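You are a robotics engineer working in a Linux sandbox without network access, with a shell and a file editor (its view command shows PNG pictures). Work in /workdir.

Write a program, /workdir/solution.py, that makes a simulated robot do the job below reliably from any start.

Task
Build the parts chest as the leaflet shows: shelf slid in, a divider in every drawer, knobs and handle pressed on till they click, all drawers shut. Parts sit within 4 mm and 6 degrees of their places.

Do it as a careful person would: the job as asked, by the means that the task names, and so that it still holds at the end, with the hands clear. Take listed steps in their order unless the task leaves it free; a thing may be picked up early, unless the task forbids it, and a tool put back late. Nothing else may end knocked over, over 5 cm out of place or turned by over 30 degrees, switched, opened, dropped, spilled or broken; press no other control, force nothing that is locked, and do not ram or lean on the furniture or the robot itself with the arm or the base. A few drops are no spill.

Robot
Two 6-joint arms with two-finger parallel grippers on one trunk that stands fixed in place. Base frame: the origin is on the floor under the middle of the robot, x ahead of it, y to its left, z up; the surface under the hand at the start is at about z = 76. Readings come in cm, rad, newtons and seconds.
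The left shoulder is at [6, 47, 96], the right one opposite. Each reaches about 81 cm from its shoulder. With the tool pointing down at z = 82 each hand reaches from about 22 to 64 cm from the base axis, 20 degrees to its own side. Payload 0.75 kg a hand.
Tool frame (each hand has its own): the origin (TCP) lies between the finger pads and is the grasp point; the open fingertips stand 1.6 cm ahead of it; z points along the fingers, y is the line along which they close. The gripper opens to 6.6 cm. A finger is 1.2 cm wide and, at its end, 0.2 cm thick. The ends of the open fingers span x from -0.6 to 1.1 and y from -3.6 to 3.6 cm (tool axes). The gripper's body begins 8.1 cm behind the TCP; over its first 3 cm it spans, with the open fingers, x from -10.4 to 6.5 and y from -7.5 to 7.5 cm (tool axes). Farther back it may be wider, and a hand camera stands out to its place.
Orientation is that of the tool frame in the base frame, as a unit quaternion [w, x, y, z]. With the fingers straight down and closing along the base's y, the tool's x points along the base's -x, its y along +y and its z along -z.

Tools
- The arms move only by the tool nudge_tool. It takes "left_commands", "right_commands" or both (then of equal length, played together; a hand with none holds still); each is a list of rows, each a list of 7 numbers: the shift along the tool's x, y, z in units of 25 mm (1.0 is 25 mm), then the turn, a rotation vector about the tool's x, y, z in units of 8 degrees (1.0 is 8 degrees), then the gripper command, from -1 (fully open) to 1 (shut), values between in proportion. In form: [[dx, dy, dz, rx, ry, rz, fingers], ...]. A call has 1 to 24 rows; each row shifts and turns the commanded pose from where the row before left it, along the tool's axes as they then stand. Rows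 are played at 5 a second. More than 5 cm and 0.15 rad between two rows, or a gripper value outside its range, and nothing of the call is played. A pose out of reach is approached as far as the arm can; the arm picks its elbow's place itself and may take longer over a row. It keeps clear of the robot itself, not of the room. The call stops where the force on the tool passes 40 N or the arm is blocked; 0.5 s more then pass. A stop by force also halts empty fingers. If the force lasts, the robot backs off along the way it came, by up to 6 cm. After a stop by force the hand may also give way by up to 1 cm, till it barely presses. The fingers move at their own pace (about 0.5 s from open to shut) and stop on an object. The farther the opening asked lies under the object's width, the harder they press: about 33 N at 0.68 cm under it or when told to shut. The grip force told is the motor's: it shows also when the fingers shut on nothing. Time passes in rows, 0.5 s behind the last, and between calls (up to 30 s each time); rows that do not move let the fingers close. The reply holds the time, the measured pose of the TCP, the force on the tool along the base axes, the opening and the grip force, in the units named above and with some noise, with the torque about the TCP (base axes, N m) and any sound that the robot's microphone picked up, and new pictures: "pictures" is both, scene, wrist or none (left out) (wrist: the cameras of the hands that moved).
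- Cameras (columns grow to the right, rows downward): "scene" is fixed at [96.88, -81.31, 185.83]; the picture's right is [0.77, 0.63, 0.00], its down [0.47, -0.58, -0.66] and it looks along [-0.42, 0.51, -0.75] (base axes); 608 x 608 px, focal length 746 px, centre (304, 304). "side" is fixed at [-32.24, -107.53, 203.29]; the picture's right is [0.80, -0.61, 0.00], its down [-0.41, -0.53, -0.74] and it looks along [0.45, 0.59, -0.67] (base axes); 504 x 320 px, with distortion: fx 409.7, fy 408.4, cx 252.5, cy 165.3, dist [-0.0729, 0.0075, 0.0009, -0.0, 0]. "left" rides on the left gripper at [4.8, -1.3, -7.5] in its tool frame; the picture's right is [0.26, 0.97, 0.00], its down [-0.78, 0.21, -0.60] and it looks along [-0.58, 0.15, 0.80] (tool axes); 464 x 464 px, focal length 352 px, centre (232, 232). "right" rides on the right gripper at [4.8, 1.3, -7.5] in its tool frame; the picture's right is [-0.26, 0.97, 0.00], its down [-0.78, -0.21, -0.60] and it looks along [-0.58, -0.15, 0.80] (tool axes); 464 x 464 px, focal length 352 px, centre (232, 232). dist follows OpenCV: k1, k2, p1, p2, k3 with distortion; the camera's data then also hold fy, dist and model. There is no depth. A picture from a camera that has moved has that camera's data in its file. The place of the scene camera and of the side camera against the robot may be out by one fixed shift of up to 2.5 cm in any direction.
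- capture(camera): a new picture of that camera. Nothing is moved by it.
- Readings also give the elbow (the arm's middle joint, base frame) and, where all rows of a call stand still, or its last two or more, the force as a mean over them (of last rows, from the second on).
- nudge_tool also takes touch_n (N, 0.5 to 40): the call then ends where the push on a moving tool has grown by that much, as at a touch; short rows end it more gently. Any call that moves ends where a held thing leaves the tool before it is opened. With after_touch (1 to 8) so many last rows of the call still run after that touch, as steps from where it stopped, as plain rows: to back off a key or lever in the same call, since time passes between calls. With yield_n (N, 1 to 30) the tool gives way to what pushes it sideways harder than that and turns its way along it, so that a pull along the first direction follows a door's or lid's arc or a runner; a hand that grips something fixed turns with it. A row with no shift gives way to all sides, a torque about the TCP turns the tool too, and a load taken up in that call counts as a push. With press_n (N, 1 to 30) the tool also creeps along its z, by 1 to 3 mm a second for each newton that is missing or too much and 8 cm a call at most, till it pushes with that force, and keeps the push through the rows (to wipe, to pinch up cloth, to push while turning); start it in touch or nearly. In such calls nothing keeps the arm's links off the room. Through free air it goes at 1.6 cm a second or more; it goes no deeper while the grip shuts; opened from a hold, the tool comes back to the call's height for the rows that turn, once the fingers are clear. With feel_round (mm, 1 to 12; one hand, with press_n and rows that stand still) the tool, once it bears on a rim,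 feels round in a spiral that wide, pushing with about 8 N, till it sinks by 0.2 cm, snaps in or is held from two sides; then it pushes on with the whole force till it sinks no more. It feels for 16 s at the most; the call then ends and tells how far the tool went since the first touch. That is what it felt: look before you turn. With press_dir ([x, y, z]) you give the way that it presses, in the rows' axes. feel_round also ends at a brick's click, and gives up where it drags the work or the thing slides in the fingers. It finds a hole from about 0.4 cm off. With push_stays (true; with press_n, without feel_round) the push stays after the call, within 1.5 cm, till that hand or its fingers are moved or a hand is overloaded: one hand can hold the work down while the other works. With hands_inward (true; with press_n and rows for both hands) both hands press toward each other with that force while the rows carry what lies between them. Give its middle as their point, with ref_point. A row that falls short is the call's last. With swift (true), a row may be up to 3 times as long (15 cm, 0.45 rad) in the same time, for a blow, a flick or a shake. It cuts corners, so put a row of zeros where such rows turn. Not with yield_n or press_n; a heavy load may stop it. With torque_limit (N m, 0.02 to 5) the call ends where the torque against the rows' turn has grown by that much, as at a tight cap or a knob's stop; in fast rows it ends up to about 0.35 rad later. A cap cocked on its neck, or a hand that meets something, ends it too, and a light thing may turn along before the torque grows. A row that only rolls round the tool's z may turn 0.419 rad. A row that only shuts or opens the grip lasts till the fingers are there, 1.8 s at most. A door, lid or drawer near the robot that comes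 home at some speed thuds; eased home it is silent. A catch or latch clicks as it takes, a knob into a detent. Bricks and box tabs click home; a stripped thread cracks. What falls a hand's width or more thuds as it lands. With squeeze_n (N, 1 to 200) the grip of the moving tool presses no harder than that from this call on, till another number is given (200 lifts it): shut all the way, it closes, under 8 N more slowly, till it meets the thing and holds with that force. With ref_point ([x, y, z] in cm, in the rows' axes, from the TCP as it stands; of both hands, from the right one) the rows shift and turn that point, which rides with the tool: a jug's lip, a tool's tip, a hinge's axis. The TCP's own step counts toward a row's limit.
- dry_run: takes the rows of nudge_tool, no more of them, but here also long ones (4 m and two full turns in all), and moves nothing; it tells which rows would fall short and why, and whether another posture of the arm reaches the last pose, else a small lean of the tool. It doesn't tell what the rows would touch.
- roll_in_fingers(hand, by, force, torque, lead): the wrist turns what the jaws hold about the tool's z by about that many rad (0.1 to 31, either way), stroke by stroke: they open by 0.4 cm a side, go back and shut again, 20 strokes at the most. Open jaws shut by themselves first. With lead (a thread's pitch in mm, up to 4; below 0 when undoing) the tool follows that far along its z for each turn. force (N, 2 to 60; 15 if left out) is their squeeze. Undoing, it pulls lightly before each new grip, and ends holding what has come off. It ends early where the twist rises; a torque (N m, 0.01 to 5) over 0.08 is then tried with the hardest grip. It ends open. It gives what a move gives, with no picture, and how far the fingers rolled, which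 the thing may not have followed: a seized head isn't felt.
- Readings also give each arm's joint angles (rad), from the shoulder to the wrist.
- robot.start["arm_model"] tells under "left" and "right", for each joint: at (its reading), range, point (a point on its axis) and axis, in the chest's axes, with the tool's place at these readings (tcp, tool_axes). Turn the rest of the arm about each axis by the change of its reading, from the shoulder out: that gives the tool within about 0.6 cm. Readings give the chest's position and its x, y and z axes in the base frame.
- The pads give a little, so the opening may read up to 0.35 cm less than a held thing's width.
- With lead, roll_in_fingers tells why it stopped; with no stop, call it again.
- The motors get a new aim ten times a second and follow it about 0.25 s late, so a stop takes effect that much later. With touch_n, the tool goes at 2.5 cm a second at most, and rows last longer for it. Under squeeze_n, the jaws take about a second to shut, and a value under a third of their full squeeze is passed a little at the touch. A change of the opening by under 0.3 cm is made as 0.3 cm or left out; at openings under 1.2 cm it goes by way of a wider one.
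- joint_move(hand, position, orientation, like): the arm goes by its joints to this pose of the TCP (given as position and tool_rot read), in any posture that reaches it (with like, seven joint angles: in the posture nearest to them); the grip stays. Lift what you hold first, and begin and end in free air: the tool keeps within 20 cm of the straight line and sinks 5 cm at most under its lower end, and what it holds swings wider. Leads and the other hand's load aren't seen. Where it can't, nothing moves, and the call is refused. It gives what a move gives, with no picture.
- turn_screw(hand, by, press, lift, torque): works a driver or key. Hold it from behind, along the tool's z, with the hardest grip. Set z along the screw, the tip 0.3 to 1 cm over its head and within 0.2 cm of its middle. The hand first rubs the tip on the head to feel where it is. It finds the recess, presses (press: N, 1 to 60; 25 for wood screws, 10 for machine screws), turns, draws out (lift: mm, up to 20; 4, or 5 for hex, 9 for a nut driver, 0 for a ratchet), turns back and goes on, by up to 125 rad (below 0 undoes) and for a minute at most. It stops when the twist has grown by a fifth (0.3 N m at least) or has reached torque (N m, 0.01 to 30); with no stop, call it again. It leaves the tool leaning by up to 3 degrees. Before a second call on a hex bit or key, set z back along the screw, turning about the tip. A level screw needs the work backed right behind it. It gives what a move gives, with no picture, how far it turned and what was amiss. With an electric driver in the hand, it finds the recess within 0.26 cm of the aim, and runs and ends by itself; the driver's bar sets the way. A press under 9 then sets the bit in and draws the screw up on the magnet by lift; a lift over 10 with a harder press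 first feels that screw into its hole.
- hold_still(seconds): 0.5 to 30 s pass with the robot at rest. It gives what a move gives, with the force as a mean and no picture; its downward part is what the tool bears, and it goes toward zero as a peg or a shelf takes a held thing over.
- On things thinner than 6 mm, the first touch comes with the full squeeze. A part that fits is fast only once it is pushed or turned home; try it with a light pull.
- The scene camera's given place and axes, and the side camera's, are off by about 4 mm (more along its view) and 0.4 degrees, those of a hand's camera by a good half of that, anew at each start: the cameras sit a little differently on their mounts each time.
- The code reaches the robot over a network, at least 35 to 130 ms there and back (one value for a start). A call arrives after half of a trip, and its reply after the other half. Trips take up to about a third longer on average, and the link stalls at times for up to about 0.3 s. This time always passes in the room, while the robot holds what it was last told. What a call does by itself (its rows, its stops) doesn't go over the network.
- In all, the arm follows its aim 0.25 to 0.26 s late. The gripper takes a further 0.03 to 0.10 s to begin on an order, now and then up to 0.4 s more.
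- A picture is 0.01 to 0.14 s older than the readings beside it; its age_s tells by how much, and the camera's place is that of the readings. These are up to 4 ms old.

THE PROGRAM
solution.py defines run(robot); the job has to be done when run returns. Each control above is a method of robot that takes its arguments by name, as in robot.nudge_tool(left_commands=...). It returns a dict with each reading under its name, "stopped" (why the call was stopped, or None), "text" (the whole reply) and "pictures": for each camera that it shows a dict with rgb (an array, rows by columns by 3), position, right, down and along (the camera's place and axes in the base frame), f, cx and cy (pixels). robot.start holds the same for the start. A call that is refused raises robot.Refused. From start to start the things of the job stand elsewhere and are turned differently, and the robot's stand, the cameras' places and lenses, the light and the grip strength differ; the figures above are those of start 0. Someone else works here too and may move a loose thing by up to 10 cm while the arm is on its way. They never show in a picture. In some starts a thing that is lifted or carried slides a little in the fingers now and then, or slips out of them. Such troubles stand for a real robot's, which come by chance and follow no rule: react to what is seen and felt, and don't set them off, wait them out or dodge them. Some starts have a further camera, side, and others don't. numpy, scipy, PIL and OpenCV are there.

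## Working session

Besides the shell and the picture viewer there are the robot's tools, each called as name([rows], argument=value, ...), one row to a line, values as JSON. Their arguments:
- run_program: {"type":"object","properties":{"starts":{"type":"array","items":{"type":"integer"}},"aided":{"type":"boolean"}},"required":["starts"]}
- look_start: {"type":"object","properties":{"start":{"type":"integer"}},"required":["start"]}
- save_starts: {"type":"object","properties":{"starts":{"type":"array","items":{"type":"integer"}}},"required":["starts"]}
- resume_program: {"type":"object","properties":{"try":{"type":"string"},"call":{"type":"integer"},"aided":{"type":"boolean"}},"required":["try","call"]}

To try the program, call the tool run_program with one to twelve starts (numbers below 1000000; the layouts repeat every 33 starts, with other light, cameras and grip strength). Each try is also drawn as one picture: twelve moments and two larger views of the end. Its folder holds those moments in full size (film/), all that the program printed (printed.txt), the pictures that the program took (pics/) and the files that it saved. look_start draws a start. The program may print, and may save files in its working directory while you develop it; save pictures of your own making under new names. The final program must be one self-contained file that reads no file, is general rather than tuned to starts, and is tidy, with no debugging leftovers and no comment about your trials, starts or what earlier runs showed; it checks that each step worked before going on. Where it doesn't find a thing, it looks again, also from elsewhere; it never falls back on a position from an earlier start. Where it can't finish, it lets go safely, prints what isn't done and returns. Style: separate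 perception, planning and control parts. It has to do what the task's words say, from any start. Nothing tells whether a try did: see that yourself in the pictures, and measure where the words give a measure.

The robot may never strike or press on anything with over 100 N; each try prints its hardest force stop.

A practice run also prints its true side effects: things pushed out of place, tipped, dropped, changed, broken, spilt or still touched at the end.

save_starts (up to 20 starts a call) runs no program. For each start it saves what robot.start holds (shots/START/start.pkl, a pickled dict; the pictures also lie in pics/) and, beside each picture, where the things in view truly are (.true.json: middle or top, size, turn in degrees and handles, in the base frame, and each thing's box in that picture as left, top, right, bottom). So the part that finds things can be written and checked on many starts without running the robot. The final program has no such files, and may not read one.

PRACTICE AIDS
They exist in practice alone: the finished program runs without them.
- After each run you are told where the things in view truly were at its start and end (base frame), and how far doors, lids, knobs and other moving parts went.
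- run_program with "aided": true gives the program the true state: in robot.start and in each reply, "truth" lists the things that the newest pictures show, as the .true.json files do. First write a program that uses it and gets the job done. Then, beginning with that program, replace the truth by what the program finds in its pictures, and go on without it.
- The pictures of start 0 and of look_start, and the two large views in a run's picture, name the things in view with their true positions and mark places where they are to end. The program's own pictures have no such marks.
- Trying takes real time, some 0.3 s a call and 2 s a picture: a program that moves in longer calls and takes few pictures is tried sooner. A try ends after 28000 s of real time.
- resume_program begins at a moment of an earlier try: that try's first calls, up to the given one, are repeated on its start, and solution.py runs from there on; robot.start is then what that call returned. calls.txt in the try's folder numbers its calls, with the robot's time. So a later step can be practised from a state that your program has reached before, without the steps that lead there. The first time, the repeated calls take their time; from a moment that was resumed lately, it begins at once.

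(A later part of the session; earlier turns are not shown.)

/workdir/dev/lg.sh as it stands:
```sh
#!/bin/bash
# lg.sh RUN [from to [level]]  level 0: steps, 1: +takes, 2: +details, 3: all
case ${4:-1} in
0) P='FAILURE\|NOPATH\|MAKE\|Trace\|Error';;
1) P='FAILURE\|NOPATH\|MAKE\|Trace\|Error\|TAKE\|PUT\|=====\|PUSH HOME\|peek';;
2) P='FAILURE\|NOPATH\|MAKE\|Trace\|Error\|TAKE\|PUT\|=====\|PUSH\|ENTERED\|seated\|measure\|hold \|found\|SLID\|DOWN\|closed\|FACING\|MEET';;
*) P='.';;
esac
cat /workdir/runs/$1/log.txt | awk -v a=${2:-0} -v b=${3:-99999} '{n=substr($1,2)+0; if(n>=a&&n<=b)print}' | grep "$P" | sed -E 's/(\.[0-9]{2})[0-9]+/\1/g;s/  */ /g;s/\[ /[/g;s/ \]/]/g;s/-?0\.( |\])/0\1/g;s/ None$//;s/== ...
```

View /workdir/runs/036_start425/film.png

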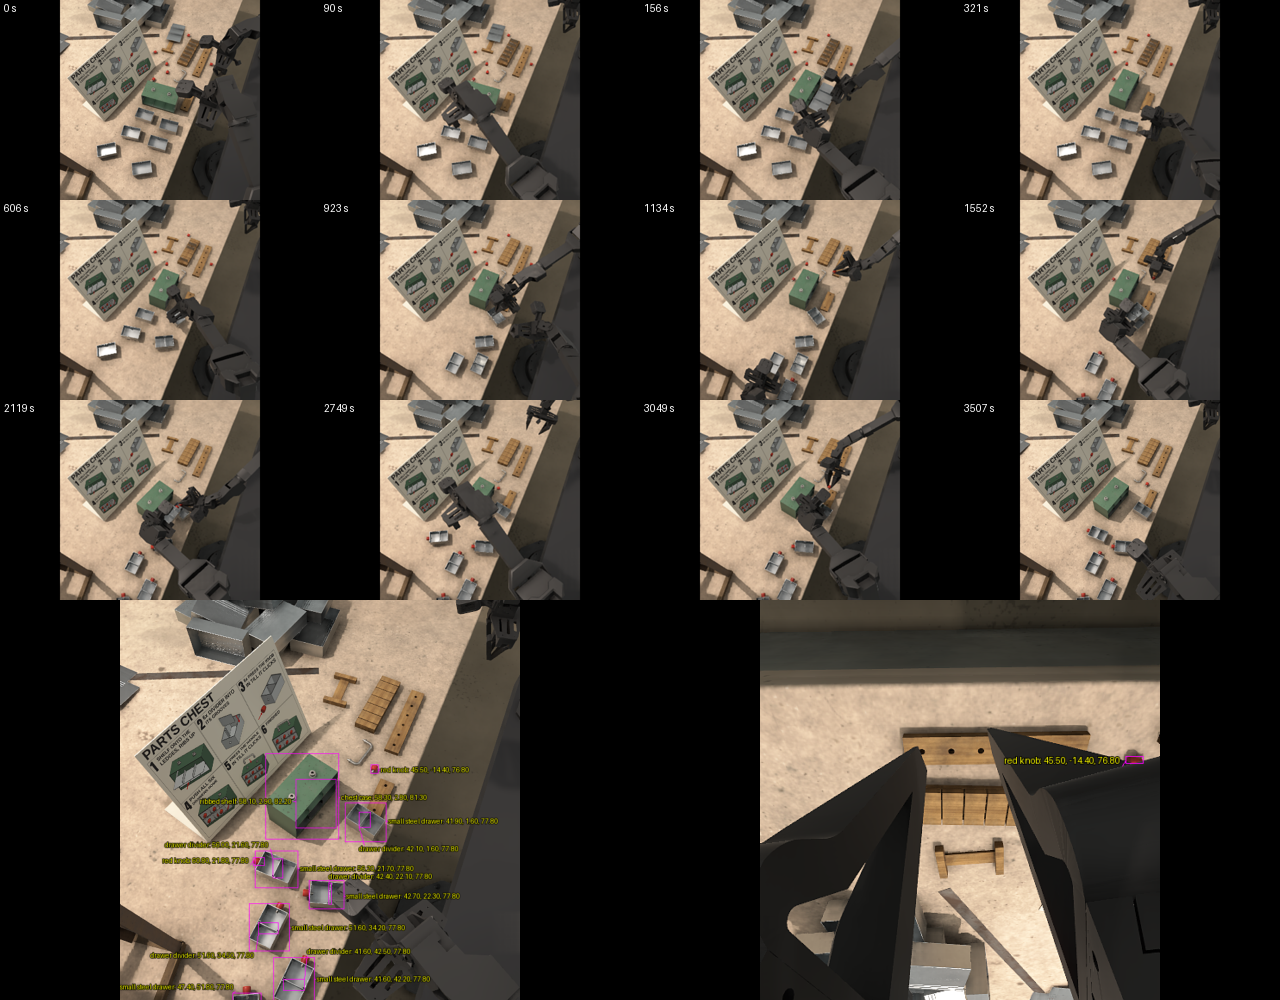

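```bash
cd /workdir/dev; grep -h "MEET" ../runs/036_start425/log.txt | cut -c1-120; W=190 ./lg.sh 036_start425 1250 1310 3 | head -70; cat src/57*
```

```text
[611] MEET [44.9  8.  82.5 60.  15. ] [ 0.  0.  0. 30.  0.  0.]
[726] MEET [44.9  8.  82.5 75.   0. ] [  0.   0.   0. -45.   0.   0.]
[812] MEET [44.9  8.  82.5 75.   0. ] [  0.   0.   0. -45.   0.   0.]
[896] MEET [44.9  8.  82.5 75.   0. ] [  0.   0.   0. -45.   0.   0.]
[988] MEET [44.9  8.  82.5 75.   0. ] [  0.   0.   0. -45.   0.   0.]
[1094] MEET [44.9  8.  82.5 75.   0. ] [  0.   0.   0. -45.   0.   0.]
[1236] MEET [44.9  8.  82.5 75.   0. ] [  0.   0.   0. -45.   0.   0.]
[1359] MEET [44.9  8.  82.5 75.   0. ] [  0.   0.   0. -45.   0.   0.]
[1473] MEET [44.9  8.  82.5 75.   0. ] [  0.   0.   0. -45.   0.   0.]
[1635] MEET [44.9  8.  82.5 75.   0. ] [  0.   0.   0. -45.   0.   0.]
[1756] MEET [44.9  8.  82.5 75.   0. ] [  0.   0.   0. -45.   0.   0.]
[1897] MEET [44.9  0.  82.5 75.  15. ] [ 0.  0.  0. 30.  0.  0.]
[2178] MEET [44.9  0.  82.5 60.  22.5] [ 0.  0.  0. 45.  0.  0.]
1250 hold drawer [0.12 0.05 -0.04 -0.37 -0.1 -0.74] 0.88 81 1
1252 sighting knob left [0 0 0 0 0 0] 0.0 0
1252 sighting drawer left [0.01 0 0 0.02 -0.05 -0.01] 0.88 81
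1252 sighting knob right [-0.04 0 0.02 0.12 0.78 -0.46] 0.97 29
1252 sighting drawer right [0.32 -0.1 0 0.21 0.87 -0.34] 0.85 69
1252 trust [0.99 0.99 0.96] 2.4
1252 SIGHT knob lead [-4.54 -0.03 -0.46] rot [-0.84 -0.1 -0.1] ERR [-0.25 -0.4 -0.06]
1258 steer [-0.37 0.14 0.18]
1259 sighting knob left [0 0 0 0 0 0] 0.0 0
1259 sighting drawer left [-0.01 0 0 0.01 -0.01 -0.09] 0.88 81
1259 sighting knob right [0.01 -0.01 0.02 0.02 -2.6 -0.4] 0.96 32
1259 sighting drawer right [0.15 -0.2 -0.01 -0.05 0.13 0.43] 0.89 62
1259 trust [0.99 0.96 0.93] 1.5
1259 SIGHT knob lead [-2.68 0.33 0.2] rot [-0.2 -0.86 -0.58] ERR [-0.33 -0.11 -0.02]
1266 steer [-1.03 0.3 0.16]
1267 sighting knob left [0 0 0 0 0 0] 0.0 0
1267 sighting drawer left [-0.16 0.04 -0.02 0.15 0.19 0.25] 0.86 81
1267 sighting knob right [-0.05 -0.01 0.05 0.11 -2.74 -0.33] 0.9 32
1267 sighting drawer right [0.11 -0.07 -0.02 -0.27 0.17 1.62] 0.89 62
1267 trust [0.96 0.95 0.73] 3.7
1267 SIGHT knob lead [-2.61 0.38 0.17] rot [-0.11 -0.27 -0.92] ERR [-0.09 -0.03 0.05]
1274 steer [-1.49 0.39 0.25]
1276 sighting knob left [0 0 0 0 0 0] 0.0 0
1276 sighting drawer left [0.26 -0.19 -0.15 -0.65 -4.05 1.86] 0.9 77
1276 sighting knob right [-0.02 -0.05 0.01 -0.14 0.18 -0.51] 0.93 35
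1276 sighting drawer right [0.37 0.07 -0.22 -0.44 -4.24 0.39] 0.91 60
1276 trust [0.43 0.99 0.89] 13.8
1276 SIGHT knob lead [-2.76 0.45 0.34] rot [0.8 6.34 1.84] ERR [-0.28 -0.04 0.04]
1276 ENTERED -1.96 of 0.6 [0.45 0.34]
1276 skew [0.4 -0.31 -0.24]
1278 sighting knob left [0 0 0 0 0 0] 0.0 0
1278 sighting drawer left [0.18 -0.03 -0.18 0.38 -4.44 0.47] 0.87 65
1278 sighting knob right [0.12 0.03 -0.09 0.19 -0.87 0.23] 0.96 32
1278 sighting drawer right [0.02 -0.07 -0.21 0.78 -5.03 -0.1] 0.83 56
1278 trust [0.93 0.98 0.67] 11.2
1278 SIGHT knob lead [-2.18 0.29 0.06] rot [-0.11 3.87 3.65] ERR [-0.16 0.08 0.06]
1285 steer [-0.48 0.18 -0.36]
1286 sighting knob left [0 0 0 0 0 0] 0.0 0
1286 sighting drawer left [0.04 -0.11 0.04 -0.72 0.17 1.5] 0.9 65
1286 sighting knob right [0.01 0 0 -0.04 -1.19 0.09] 0.97 32
1286 sighting drawer right [0.28 0 -0.1 0.32 -2.95 0.29] 0.88 61
1286 trust [0.87 0.99 0.04] 2.6
1286 SIGHT knob lead [-2.14 0.21 -0.27] rot [0.51 0.16 -1.13] ERR [-0.12 0.11 -0.04]
1293 steer [-0.96 0.14 0.44]
1295 sighting knob left [0 0 0 0 0 0] 0.0 0
1295 sighting drawer left [0.04 -0.03 0 0.77 1.01 0.97] 0.9 65
1295 sighting knob right [-0.02 0.02 0.02 0.01 -0.72 0.07] 0.94 31
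1295 sighting drawer right [-0.05 0.07 0.17 0.92 1.09 0.73] 0.87 63
1295 trust [0.98 0.99 0.95] 5.0
1295 SIGHT knob lead [-2.23 0.21 0.14] rot [-0.74 1.52 -1.57] ERR [-0.26 0.21 0.01]
1295 ENTERED -1.43 of 0.6 [0.21 0.14]
1295 skew [0.8 -0.6 -0.43]
1297 sighting knob left [0 0 0 0 0 0] 0.0 0
1297 sighting drawer left [0.07 -0.02 -0.04 0.15 -1.21 0.43] 0.92 65
1297 sighting knob right [0.05 -0.02 -0.04 0.07 -1.08 0.23] 0.95 33
1297 sighting drawer right [0.1 0 -0.06 0.05 -2.06 -0.44] 0.88 60
1297 trust [0.83 0.98 0.64] 3.2
1297 SIGHT knob lead [-1.76 -0.22 -0.12] rot [-0.66 0.29 2.07] ERR [-0.16 0.05 0.01]
1303 steer [-0.11 -0.27 -0.1]
1304 sighting knob left [0 0 0 0 0 0] 0.0 0
1304 sighting drawer left [0 -0.02 0 0 0.06 0.41] 0.92 65
1304 sighting knob right [-0.01 0.02 0.01 -0.01 -0.19 0.35] 0.96 31
1304 sighting drawer right [0.01 0.03 -0.01 0.13 -0.45 -0.17] 0.9 62
1304 trust [0.92 1. 0.87] 1.1
1304 SIGHT knob lead [-1.74 -0.29 -0.08] rot [-0.01 -0.01 -0.09] ERR [-0.06 0.05 -0.1]
1308 FAILURE stopped in row 1 (left hand): the arm was blocked; the commanded pose is now the measured one fit_knob>attempts>steer>steer>run cpu129 w1692
1310 PUT knob [47.9 -12. 76.8 30 0]
# ---------------------------------------------------------------------------
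# Planning: where the parts belong and how the hands get them there
# ---------------------------------------------------------------------------

SHELF_SEAT = pose((0.05, 0, CASE_LEDGE))
DIVIDER_SEAT = pose(GROOVE)
KNOB_SEAT = pose(HOLE)
BAYS = [pose((0, y, z + 0.06)) for z in (CASE_FLOOR, CASE_LEDGE + SHELF_PLATE) for y in (-BAY_PITCH, 0, BAY_PITCH)]
HANDLE_SEAT = pose((0, 0, SOCKET_TOP))
MOUTH_GAP = 1.3

SHELF_ENTRY = [(-0.35, 0, 0.4), (0.9, 0, 0.4)]


def bay_entry(bay):
    """The way of a drawer's back from the case's mouth into a bay, and the slant at which it goes in.

    One corner goes first, well clear of its wall, and then leans on that. Below the shelf it is the corner away from
    the ledge, under which the drawer has to duck.
    """
    upper = bay[2, 3] > CASE_LEDGE
    side = 1 if bay[1, 3] * (1 if upper else -1) > 0 else -1
    slant, depth, height = (8, 0.33, 0.3) if upper else (10, 0.15, -0.08)
    way = [(-0.7, -0.22, 0.27), (depth, -0.22, 0.27), (depth, 0.28, height), (depth + 0.55, 0.12, height),
           (1.25, 0, height)]
    return np.multiply(way, (1, side, 1)), -side * slant * DEG


def slanted(shape, seat, slant):
    """A seat that is turned about the middle of the part's back."""
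    back = X * shape.high[0]
    return seat @ pose(back, rot_z(slant)) @ pose(-back)


def twins(seat):
    """The seats of a part that is the same either way round."""
    return [seat, turned(seat)]


def shortfall(tool, opening):
    """How far a tool pose, given in the case's frame, has to be drawn back to stay before the case's front."""
    fingers, balls = apply(tool, finger_points(round(opening, 1))), apply(tool, BALLS) + BALL_RADIUS * (X - Z)
    points = np.vstack([fingers[fingers[:, 2] < CASE_TOP + 1], balls[balls[:, 2] < SOCKET_TOP]])
    return max(0.0, np.max(points[:, 0], initial=-np.inf) - CASE_FRONT + 0.4)


def mouth_depth(shape, seat):
    """How far a part slides from where its back meets the case's front to its seat."""
    return seat[0, 3] + shape.high[0] - CASE_FRONT


def slide_stations(shape, seat, grip):
    """Tool poses in the case's frame at which a part starts to slide in and at which it is let go."""
    tool = seat @ grip.pose
    short = shortfall(tool, grip.opening)
    if seat[0, 3] - short < CASE_FRONT + 1.0:
        return []
    entering = slanted(shape, seat, bay_entry(seat)[1] * (shape is DRAWER)) @ grip.pose
    return [shifted(entering, -X * (mouth_depth(shape, seat) + MOUTH_GAP)), shifted(tool, -X * short)]


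def station_costs(arm, relief, targets, stations, opening):
    """For each frame of the target, the cost of working at the most awkward of some tool poses on it."""
    if not stations:
        return np.full(len(targets), np.inf)
    costs = np.max([arm.strain(targets @ station) for station in stations], axis=0)
    reached = np.flatnonzero(costs < np.inf)
    costs[reached] += np.max([relief.crowding(targets[reached] @ station, opening) for station in stations], axis=0)
    return costs


def slide_costs(arm, relief, cases, shape, seats, grips):
    """The cost of sliding a part into the case: a row for each frame of the case and a column for each grip."""
    costs = np.stack([np.min([station_costs(arm, relief, cases, slide_stations(shape, seat, grip), grip.opening)
                              for seat in seats], axis=0) for grip in grips], 1)
    reached = np.flatnonzero(costs.min(1) < np.inf)
    waiting = shifted(seats[0], -X * (mouth_depth(shape, seats[0]) + MOUTH_GAP + 0.7) + 0.9 * Z)
    load = np.vstack([shape.underside] + [apply(KNOB_SEAT, KNOB.underside)] * (shape is DRAWER))
    level = flat_poses(flat_state(cases[reached]))
    costs[reached[~relief.clears(level @ waiting, load, 0.8)]] = np.inf
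    return costs


def handle_costs(arm, relief, cases, grip):
    """The cost of setting the handle on cases at these frames: a column for each way round.

    Best the hand's own camera is low enough to see the pin, and the other hand's has the free leg before it.
    """
    return np.stack([station_costs(arm, relief, cases, [shifted(tool, Z * z) for z in (0.3, 3)], grip.opening)
                     + 12 * ramp(arm.sign * cases[:, 1, :3] @ tool[:3, 3], -0.5, -3) + 5 * (tool[2, 0] > 0.5)
                     for tool in (seat @ grip.pose for seat in twins(HANDLE_SEAT))], 1)


def divider_costs(arm, relief, drawers, grip):
    """The cost of setting a divider into drawers at these frames: a column for each way round."""
    seated = [drawers @ seat @ grip.pose for seat in twins(DIVIDER_SEAT)]
    return np.stack([np.maximum(pose_costs(arm, relief, tools, grip.opening),
                                arm.strain(shifted(tools, Z * (DRAWER_TOP + 2))))
                     + relief.crowding(hovering(tools), FULL_OPENING) / 2 for tools in seated], 1)


def plan_watch(arm, relief, blockers, bodies, sights, bearings):
    """A pose from which an open hand's camera sees most of some points, best along one of the bearings.

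    blockers are the solids that may hide them, bodies the balls of the other arm that it has to keep off.
    """
    middle = sights.mean(0)
    options = list(itertools.product(np.arange(-180, 180, 15) * DEG, (-10, 5, 20, 35), (0, -25, 25), (17, 21, 26, 32)))
    tools = np.array([pose(axes=tool_axes(yaw, pitch * DEG, lean * DEG)) for yaw, pitch, lean, _ in options])
    reach = np.array([option[3] for option in options])
    rays = (tools @ arm.mount)[:, :3, :3] @ unit([0, -0.12, 1])
    eyes = middle - rays * reach[:, None]
    tools[:, :3, 3] = eyes - tools[:, :3, :3] @ arm.mount[:3, 3]
    costs = arm.strain(tools) + reach / 4 + 6 * (1 - np.max(rays @ np.transpose(bearings), axis=1))
    costs[~relief.clears_hand(tools, FULL_OPENING, 1.6, 1.6)] = np.inf
    best = (np.inf, None)
    for index in np.argsort(costs):
        if costs[index] >= best[0]:
            break
        gap = min(gap_between(body_balls(arm, tools[index], FULL_OPENING), body) for body in bodies)
        if gap > 4:
            best = min(best, (costs[index] + 12 * blockers.hide(eyes[index], sights).mean(), index))
    if best[1] is None:
        raise NoWay(f"the {arm.side} hand finds no place to watch from")
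    return tools[best[1]]


def meeting_rolls(drawer_tool, knob_tool):
    """The rolls of the knob at which the two hands pass each other, with a cost for each.

    The tools' poses are given in the frames of the parts that they hold.
    """
    holder = body_balls(None, drawer_tool, 5.1)
    gaps = {roll: gap_between(holder, body_balls(None, KNOB_SEAT @ pose(axes=rot_x(roll * DEG)) @ knob_tool, 3.2))
            for roll in (-60, -45, -30, 30, 45, 60)}
    return [(roll, abs(roll) / 25 + max(0.0, 4.0 - gap)) for roll, gap in gaps.items() if gap > 2.0]


def plan_meeting(holder, presser, relief, drawer_tool, knob_tool):
    """Where in the air two hands best press a knob on: the drawer's frame and the knob's seat."""
    edge = relief.edge
    level = np.array([flat_pose(x, y, yaw * DEG, TABLE_Z + height) for x in edge + np.array([4, 7, 10, 13])
                      for y in (0, 8, 16) for yaw in range(60, 121, 15) for height in (4.5, 6.5, 9, 13)])
    best = (np.inf, None, None)
    for (roll, cost), share in itertools.product(meeting_rolls(drawer_tool, knob_tool), (0, 0.5)):
        frames = level @ pose(axes=rot_x(-share * roll * DEG))
        seat = KNOB_SEAT @ pose(axes=rot_x(roll * DEG))
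        totals = (cost + share + (frames[:, 2, 3] - TABLE_Z) / 3 + 3 * ramp(frames[:, 0, 3], edge + 9, edge + 4)
                  + station_costs(holder, relief, frames, [drawer_tool, shifted(drawer_tool, -3 * X)], FULL_OPENING)
                  + station_costs(presser, relief, frames, [shifted(seat @ knob_tool, X * x) for x in (-4, 3)], 3.2))
        totals[~relief.clears(frames, DRAWER.underside, 1.2, 1.2)] = np.inf
        best = min(best, (totals.min(), frames[totals.argmin()], seat), key=lambda entry: entry[0])
    if best[0] == np.inf:
        raise NoWay("no room for the hands to meet")
    return best[1:]
```

```bash
cd /workdir/dev; cat fv2.py; python3 fv2.py 036_start425 4 300 s@1250:1308
```

```text
from lib import *
# fv2.py run cols size tag@calls ... : whole pictures
D,arms,V=load_run('/workdir/runs/'+sys.argv[1]); ims=[];lab=[];seen=set()
for a in sys.argv[4:]:
    t,c=a.split('@'); C=list(eval('np.r_['+c+']'))
    for tag,k,pl in D['fits']:
        v=V[tag][k]
        if tag in t.split(',') and v.call in C and v.at not in seen:
            seen.add(v.at); pl=[(SHAPES[n],f) for n,f in pl]
            ims.append(cv2.resize(flip(draw(v,pl,1,.7)),(int(sys.argv[3]),)*2,interpolation=cv2.INTER_AREA)); lab.append(f'{tag}{v.call}{v.arm.side[0]}')
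cv2.imwrite('/workdir/v/a.png',mont(ims,int(sys.argv[2]),lab))
```

View /workdir/v/a.png

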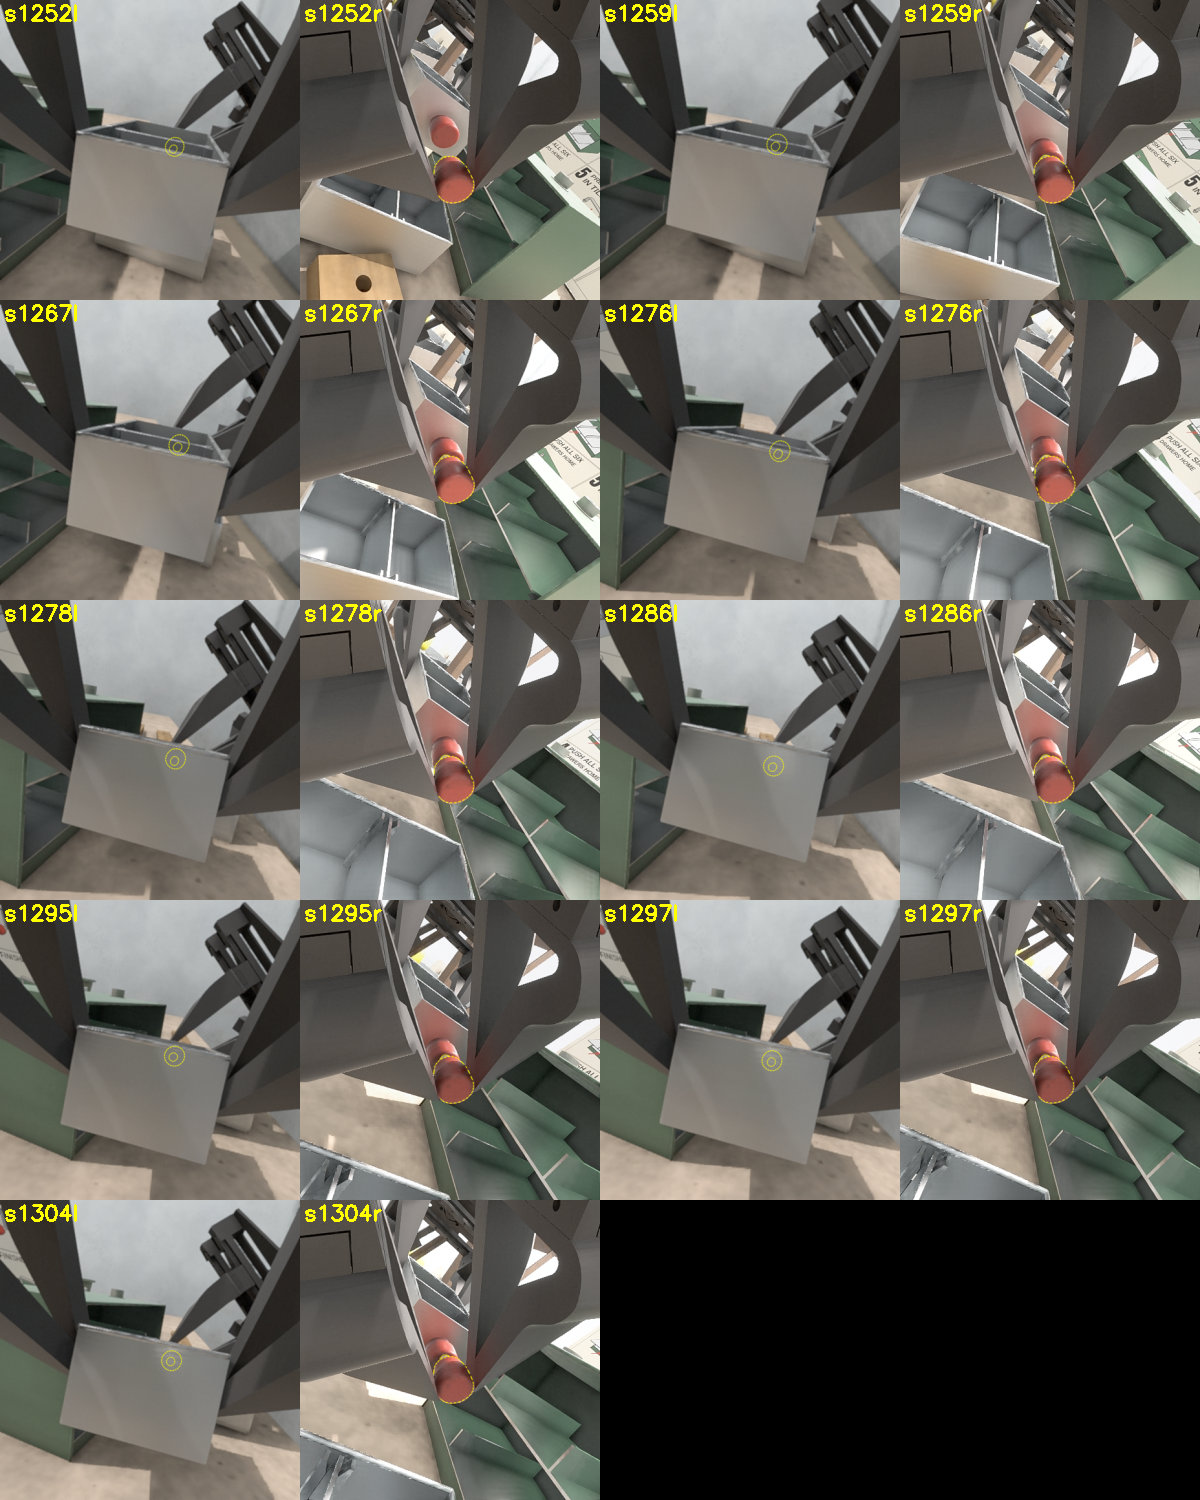

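```bash
cd /workdir/dev; W=170 ./lg.sh 036_start425 985 1175 3 | grep -v "sighting\|trust\|steer\|confirm [dlrs][iaeoh][vcfsno]" | head -120; python3 fv2.py 036_start425 4 300 s@1020:1042
```

```text
985 at grip [-0.11 0.06 -0.06 -0.25 0.13 -0.13]
986 closed 1.54
988 hold knob [0.04 0 0.14 0.03 -0.7 -0.2] 0.97 31 1
988 MEET [44.9 8. 82.5 75. 0] [0 0 0 -45. 0 0]
989 sag [7 7 9 -11 1 14] [-1 2 -6 15 3 -9]
989 TAKE drawer left [2.6 0 1.4] 180 42 0.0 [41.99 29.93 76. 89.99 0]
990 measure drawer [42. 29.91 75.98 89.97 0.21] [-0.02 -0.01 -0.02 0.11 -0.18 -0.02] 0.92 91
994 measure drawer [41.98 29.87 75.95 89.75 0.18] [-0.04 0.02 -0.05 0.14 -0.11 -0.22] 0.9 87
999 at grip [-0.03 -0.15 0.04 0.27 -0.08 0.03]
1000 closed 5.08
1002 hold drawer [-0.1 -0.17 0.07 -1.08 -0.19 2.45] 0.9 81 1
1005 hold drawer [0.57 -0.03 -1.26 1.38 -12.22 1.31] 0.91 65 4
1009 SIGHT knob lead [-4. -0.56 0.71] rot [-0.83 -0.07 -0.27] ERR [-6.54 2.86 4.96]
1013 SIGHT knob lead [-2.31 0.02 -0.58] rot [-0.12 -0.14 0.02] ERR [-4.94 3.31 3.69]
1021 SIGHT knob lead [-1.66 -0.02 0.02] rot [-1.53 -0.94 -0.17] ERR [-4.31 3.51 4.08]
1025 SIGHT knob lead [-1.21 -0.06 0.01] rot [-0.21 0.62 -0.45] ERR [-3.53 3.26 4.24]
1025 ENTERED -0.41 of 0.6 [-0.06 0.01]
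1025 skew [0.4 -0.25 -0.16]
1027 SIGHT knob lead [-1.56 -0.53 -0.16] rot [0.08 -0.79 0.26] ERR [-4.55 3.06 4.17]
1030 SIGHT knob lead [-1.69 -0.15 0.04] rot [-0.13 -0.23 0.05] ERR [-4.69 3.46 4.37]
1038 SIGHT knob lead [-0.51 -0.16 0.24] rot [0.04 -0.02 -0.25] ERR [-3.28 3.43 4.63]
1038 ENTERED 0.29 of 0.6 [-0.16 0.24]
1038 skew [0.25 -0.16 -0.1]
1040 FAILURE the drawer is not seen where it was fit_knob>attempts>sight>vet cpu103 w1352
1042 PUT knob [43.9 -18. 76.8 90 0]
1046 hold knob [0.07 0.01 -0.11 0.11 1.65 -0.16] 0.93 28 1
1050 measure knob [44.11 -17.86 76.82 88.13 0.01] [0.06 -0.19 0.02 -0.01 -0.01 -2.05] 1.0 36
1050 PUT drawer [59.9 12. 76. 120 0]
1056 hold drawer [-0.04 0.05 0.02 -0.42 0.26 -0.95] 0.91 65 1
1060 measure drawer [60.16 11.57 76.01 117.99 0.3] [-0.26 0.15 0.01 0.15 -0.26 -2.39] 0.88 81
1081 confirm leaflet [0 0.01 0 0.01 0 -0.02] 0.94 92
1081 confirm case [-0.15 0.04 0 0 0 0.13] 0.96 553
1081 confirm drawer [0.13 0.05 0 0 0 0.34] 0.93 385
1081 faced drawer 0.95 86.6 6
1081 confirm drawer [0.07 0.02 0 0 0 0.42] 0.93 470
1081 faced drawer 0.93 68.8 6
1081 confirm drawer [-0.22 -0.54 0 0 0 -2.64] 0.19 377
1081 confirm drawer [-0.33 0.79 0 0 0 -2.68] 0.4 339
1081 confirm drawer [0.15 0 0 0 0 -0.03] 0.93 473
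1081 faced drawer 0.93 95.4 6
1081 confirm drawer [0.26 0 0 0 0 1.03] 0.92 392
1081 faced drawer 0.95 23.9 6
1081 confirm knob [-0.08 -0.02 0 0 0 1.7] 0.98 75
1081 confirm knob [0.01 -0.04 0 0 0 0.13] 1.0 9
1081 confirm handle [0 0 0 -0.22 0 0.01] 0.96 227
1081 drawers [(array([43.21, 2.41, 76. , -20.3 , 0]), 0.95, 289), (array([43.88, 7.91, 76.04, -21.05, 8.52]), 0.85, 216), (array([43.38, 8. , 76. , -19.96, 0]), 0.84, 268
1081 faced drawer 0.84 -50.3 6
1081 found drawer [43.38 8. 76. 160.04 0] [-1.4 1.4 0.06 -0.02 -0.05 -169.44]
1081 faced drawer 0.96 59.4 6
1081 found drawer [43.21 2.41 76. -20.3 0] [6.36 14. 0 0 0 129.97]
1083 = fitting a knob cpu109 w1424
1083 sag [13 4 -11 -10 8 10] [-5 -9 6 12 -3 -2]
1083 TAKE knob right [-0.95 0 -0.41] 0 22 0.0 [44.13 -17.94 76.8 89.82 0]
1084 measure knob [44.06 -17.85 76.82 91.9 0.01] [0.09 0.06 0.02 -0.01 -0.01 2.08] 1.0 38
1087 measure knob [44.09 -17.84 76.81 90.77 0.02] [0.01 -0.03 0.01 0.02 0.01 -1.13] 1.0 36
1091 at grip [0.03 0.12 0.01 -0.26 -0.13 0.46]
1092 closed 1.54
1094 hold knob [0.05 0 0.17 -0.01 -1.42 -0.46] 0.97 31 1
1094 MEET [44.9 8. 82.5 75. 0] [0 0 0 -45. 0 0]
1097 sag [13 4 -11 -10 8 10] [1 4 -5 12 4 -7]
1097 TAKE drawer left [2.6 0 1.4] 180 42 0.0 [60.03 11.8 76. 119.02 0]
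1098 measure drawer [60.19 11.54 75.92 118.29 0.23] [-0.31 -0.01 -0.08 0.1 -0.21 -0.74] 0.98 95
1101 measure drawer [60.19 11.5 75.93 118.32 0.16] [-0.03 0.02 -0.07 0.1 -0.13 0.04] 0.89 89
1102 at grip [0.06 -0.09 0.01 0.3 -0.01 -0.25]
1103 closed 5.08
1106 hold drawer [-0.23 0.04 0.19 -0.21 0.02 0.09] 0.81 81 4
1109 hold drawer [0.07 0.09 -0.1 0.25 -1.94 -0.91] 0.87 77 3
1111 SIGHT knob lead [-4.46 0.37 -0.44] rot [-0.22 -0.2 -0.63] ERR [-7.86 3.38 6.05]
1119 SIGHT knob lead [-2.21 0.04 -0.02] rot [0.1 0.02 -0.17] ERR [-5.68 2.92 6.48]
1127 SIGHT knob lead [-1.52 0.13 -0.05] rot [0.59 -0.12 -0.14] ERR [-4.99 3.01 6.45]
1135 SIGHT knob lead [-0.43 0.03 0.02] rot [0.14 -0.12 0.76] ERR [-3.99 2.86 6.53]
1135 ENTERED 0.37 of 0.6 [0.03 0.02]
1136 PUSH 7 [43.15 2.94 84.91] [-5.3, -15.9, 0.7] []
1137 PUSH 13 [43.16 2.99 84.94] [-7.8, -20.5, 1.7] []
1138 PUSH 16.5 [43.2 3.04 85.] [-7.0, -21.9, 1.5] ['heard: snap']
1139 PUSH 0 [43.29 3.03 84.98] [0.2, -2.5, 0.7] []
1142 PUT drawer [43.9 22. 76. -150 0]
1146 hold drawer [0.08 -0.1 -0.09 -0.29 -0.74 0.85] 0.82 77 6
1150 measure drawer [43.76 21.79 76.03 -149.84 0.21] [0.22 -0.02 0.03 0 -0.21 0.32] 0.84 108
1150 = fitting a knob cpu114 w1514
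1150 plan drawer inf 23.3 23.4 True 150
1150 sag [4 3 -12 -8 1 11] [-7 -5 0 11 -1 -3]
1150 TAKE drawer left [4.1 -1. 2.5] -90 0 0.0 [43.38 8. 76. 160.04 0]
1151 measure drawer [43.36 8.08 75.94 159.33 0.06] [0.04 -0.07 -0.06 0.01 0.06 -0.72] 0.69 39
1156 measure drawer [43.3 8.09 76.01 159.49 0.09] [0.06 0.01 0.01 -0.06 0.06 0.16] 0.75 38
1160 at grip [0.09 -0.02 0.04 -0.17 0.09 -0.02]
1161 closed 0.09
1164 hold drawer [0.01 -0.02 -0.27 -0.01 -0.24 -0.82] 0.89 33 1
1164 PUT drawer [43.9 12. 76. 180 0]
1168 hold drawer [-0.06 -0.03 0.06 -0.83 1.49 0.26] 0.77 32 1
1172 measure drawer [43.81 12.08 75.98 -179.92 0.1] [0.08 -0.03 -0.02 -0.01 0.1 0.24] 0.73 39
1172 plan knob inf 22.6 22.7 True 150
1172 MAKE ROOM for knob case
1172 plan case inf 13.5 13.5 True 400
1172 sag [4 10 -2 -2 9 4] [-7 -5 0 11 -1 -3]
1172 TAKE case right [0 -4. 10.19] 67.5 35 0.0 [54.89 -4.29 75.91 -0.52 0.04]
1174 measure case [54.88 -4.07 75.94 -0.28 0.22] [-0.01 0.22 0.03 0.18 -0.05 0.25] 0.88 91
```

View /workdir/v/a.png

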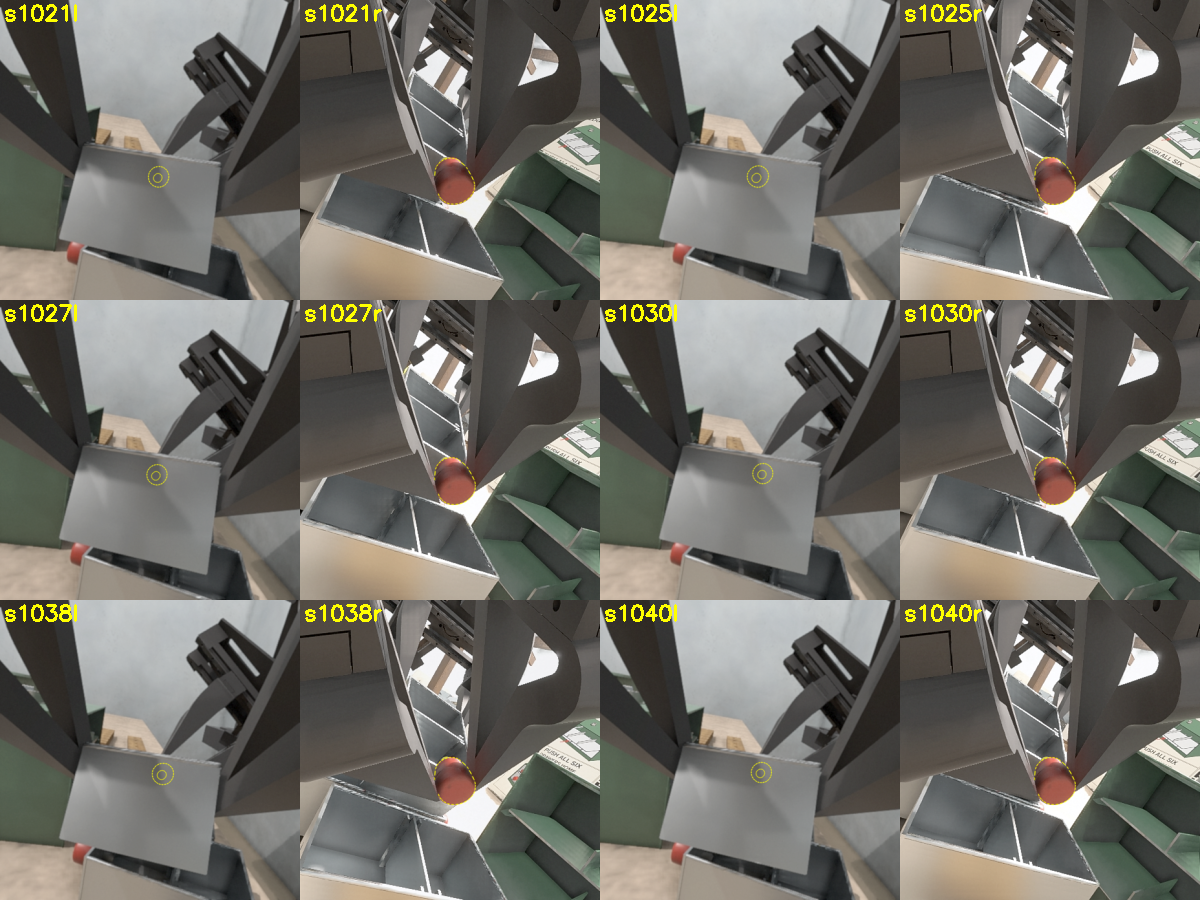

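```bash
cd /workdir/dev; W=170 ./lg.sh 036_start429 965 1075 3 | grep -v "trust\|steer\|confirm [lrs][iaeoh][vcfsno]" | head -120; python3 fv2.py 036_start429 5 260 s,h,m@990:1031
```

```text
966 PUT drawer [51.2 58. 76. 120 0]
970 hold drawer [0.03 0.05 -0.23 0.15 -3.65 -0.49] 0.91 77 1
974 measure drawer [51.08 57.99 75.92 119.54 0.2] [0.16 0.06 -0.08 0.09 -0.18 -0.62] 0.9 97
974 = fitting a knob cpu131 w1305
974 sag [-5 12 12 -16 3 9] [-6 -2 2 8 -5 -10]
974 TAKE knob right [-0.95 0 -0.41] 0 22 0.0 [36.61 -11.82 76.8 -13.09 0]
976 measure knob [36.58 -11.74 76.79 -11.88 0.02] [-0.05 0.08 -0.01 0 0.02 1.22] 1.0 38
980 measure knob [36.57 -11.7 76.8 -10.17 0.03] [-0.02 0.04 0 0.01 0.03 1.71] 1.0 37
984 at grip [0.03 -0.1 0.01 -0.24 0.13 0.03]
985 closed 1.54
987 hold knob [-0.05 -0.03 0.09 0.03 -0.75 -0.67] 0.98 32 1
987 MEET [44.2 0 85. 75. 22.5] [0 0 0 45. 0 0]
989 sag [-1 2 10 -6 2 3] [0 3 1 4 5 -5]
989 TAKE drawer left [2.6 0 1.4] 180 42 0.0 [43.3 51.86 76. 89.88 0]
990 measure drawer [43.3 51.93 76. 90 0.07] [0.07 0 0 0.07 0.01 0.12] 0.91 93
992 measure drawer [43.3 51.9 75.99 90.1 0.05] [-0.02 0 -0.01 0.01 0.05 0.11] 0.89 91
996 at grip [-0.22 0.21 -0.02 -0.37 -0.36 0.56]
997 closed 5.08
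1001 hold drawer [-0.24 0.12 -0.07 0.35 0.16 -1.56] 0.89 81 1
1006 hold drawer [1.1 0.15 -1.87 5.32 -16.49 0.52] 0.75 55 2
1008 sighting knob left [0 0 0 0 0 0] 0.0 0
1008 sighting drawer left [-0.04 0.02 0.01 0.02 0.08 0.37] 0.77 58
1008 sighting knob right [-0.01 0 -0.03 0.05 -0.4 -0.09] 1.0 32
1008 sighting drawer right [0.74 0.05 0.66 -2.73 -3.44 1.65] 0.73 49
1008 SIGHT knob lead [-4.06 0.44 -0.47] rot [1.62 0.15 -2.5] ERR [9. -2.36 4.3]
1011 sighting knob left [0 0 0 0 0 0] 0.0 0
1011 sighting drawer left [-0.03 0.01 0 0.05 0.02 0.01] 0.78 60
1011 sighting knob right [0 0 0 0.09 -0.03 0.08] 1.0 32
1011 sighting drawer right [-0.35 -0.26 0.84 -1.29 1.69 1.63] 0.69 44
1011 FAILURE the drawer is not seen where it was fit_knob>attempts>sight>vet cpu136 w1348
1013 PUT knob [37.2 -12. 76.8 0 0]
1016 hold knob [-0.07 -0.01 0.06 0.05 -1.61 -0.09] 0.97 36 1
1020 measure knob [37.44 -11.96 76.81 -1.79 0.02] [0.05 -0.17 0.01 0.01 -0.01 -2.11] 0.97 38
1020 PUT drawer [59.2 20 76. 120 0]
1026 hold drawer [0.07 -0.15 -0.07 -2.37 -0.59 0.25] 0.79 60 4
1030 measure drawer [59.07 19.66 76. 128.39 0.08] [-0.07 0.21 0 0.08 -0.01 8.58] 0.41 79
1030 FAILURE the drawer is not where it was regroup>put_down>put>measure cpu137 w1370
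1053 confirm leaflet [0 -0.04 0 -0.01 0 0.02] 0.9 84
1053 confirm case [-0.62 -0.26 0 0 0 3.26] 0.34 453
1053 confirm drawer [-0.31 0.01 0 0 0 -0.37] 0.89 414
1053 faced drawer 0.9 60.9 6
1053 confirm drawer [0 -0.05 0 0 0 -0.06] 0.96 343
1053 faced drawer 0.95 73.5 6
1053 confirm drawer [0.11 -0.1 0 0 0 0.37] 0.93 437
1053 faced drawer 0.94 80.0 6
1053 confirm drawer [0.06 0.05 0 0 0 0.22] 0.94 466
1053 faced drawer 0.93 78.2 6
1053 confirm drawer [-0.22 -0.01 0 0 0 4.23] 0.25 374
1053 confirm knob [-0.04 0.03 0 0 0 0.66] 0.94 97
1053 confirm knob [0.02 0.04 0 0 0 0.18] 0.96 83
1053 confirm knob [0.07 -0.07 0 0 0 -0.57] 0.98 79
1053 confirm knob [-0.01 0.04 0 0 0 0.54] 0.92 72
1053 confirm handle [-0.01 0.3 -0.18 2.61 0 -0.16] 0.29 249
1053 faced case 0.95 93.9 100
1053 found case [54.65 -1.11 76. 28.48 0] [-0.07 -7.17 0.08 0 0 15.37]
1053 faced drawer 0.87 -61.2 6
1053 found drawer [51.72 36.51 76. 163.15 0] [-5.96 0.45 0 0 0 44.]
1053 faced drawer 0.98 6.5 6
1053 found drawer [54.44 26.64 79.6 -50.85 180] [8.29 0.77 3.6 14.65 -179.4 0]
1053 handles [(array([59.95, -11.06, 76.62, 118.21, 93.5]), 0.93, 200), (array([62.05, -3.29, 76.7 , -159.84, 0]), 0.77, 12)]
1053 found handle [59.95 -11.06 76.62 118.21 93.5] [-0.19 2.57 -3.13 25.4 0 -1.55]
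1055 = setting a drawer upright cpu142 w1415
1055 plan drawer inf 11.9 11.9 True 150
1055 sag [-11 -10 4 0 2 -11] [-6 6 -14 11 0 -15]
1055 TAKE drawer left [1. 0 1.4] 0 40 0.0 [54.44 26.64 79.6 -50.85 180]
1056 measure drawer [54.58 26.44 79.53 -50.93 179.68] [0.24 0.01 0.07 -0.12 -0.3 0.08] 0.96 27
1061 measure drawer [54.59 26.41 79.5 -51.01 179.65] [0.03 0.01 0.03 -0.13 0.06 0.08] 0.96 28
1063 at grip [0.01 -0.06 0.04 0.03 -0.02 0.48]
1064 closed 5.08
1066 hold drawer [0.01 -0.02 -0.03 -0.41 -0.02 -0.02] 0.89 37 1
1066 PUT drawer [53.64 23.1 80.16 30 90]
1066 OPEN PATH drawer
1071 hold drawer [-0.01 0.01 0 0.07 -0.09 -0.19] 0.93 36 1
1075 measure drawer [53.76 23.14 80.15 41.57 89.49] [0.01 -0.01 0.12 -0.37 -0.51 0.1] 0.98 47
1075 plan drawer inf 22.3 22.3 False 150
1075 sag [-4 7 -1 -3 0 -2] [-6 6 -14 11 0 -15]
1075 TAKE drawer left [0 0 6.52] 180 0 0.0 [53.76 23.14 80.15 41.57 89.49]
```

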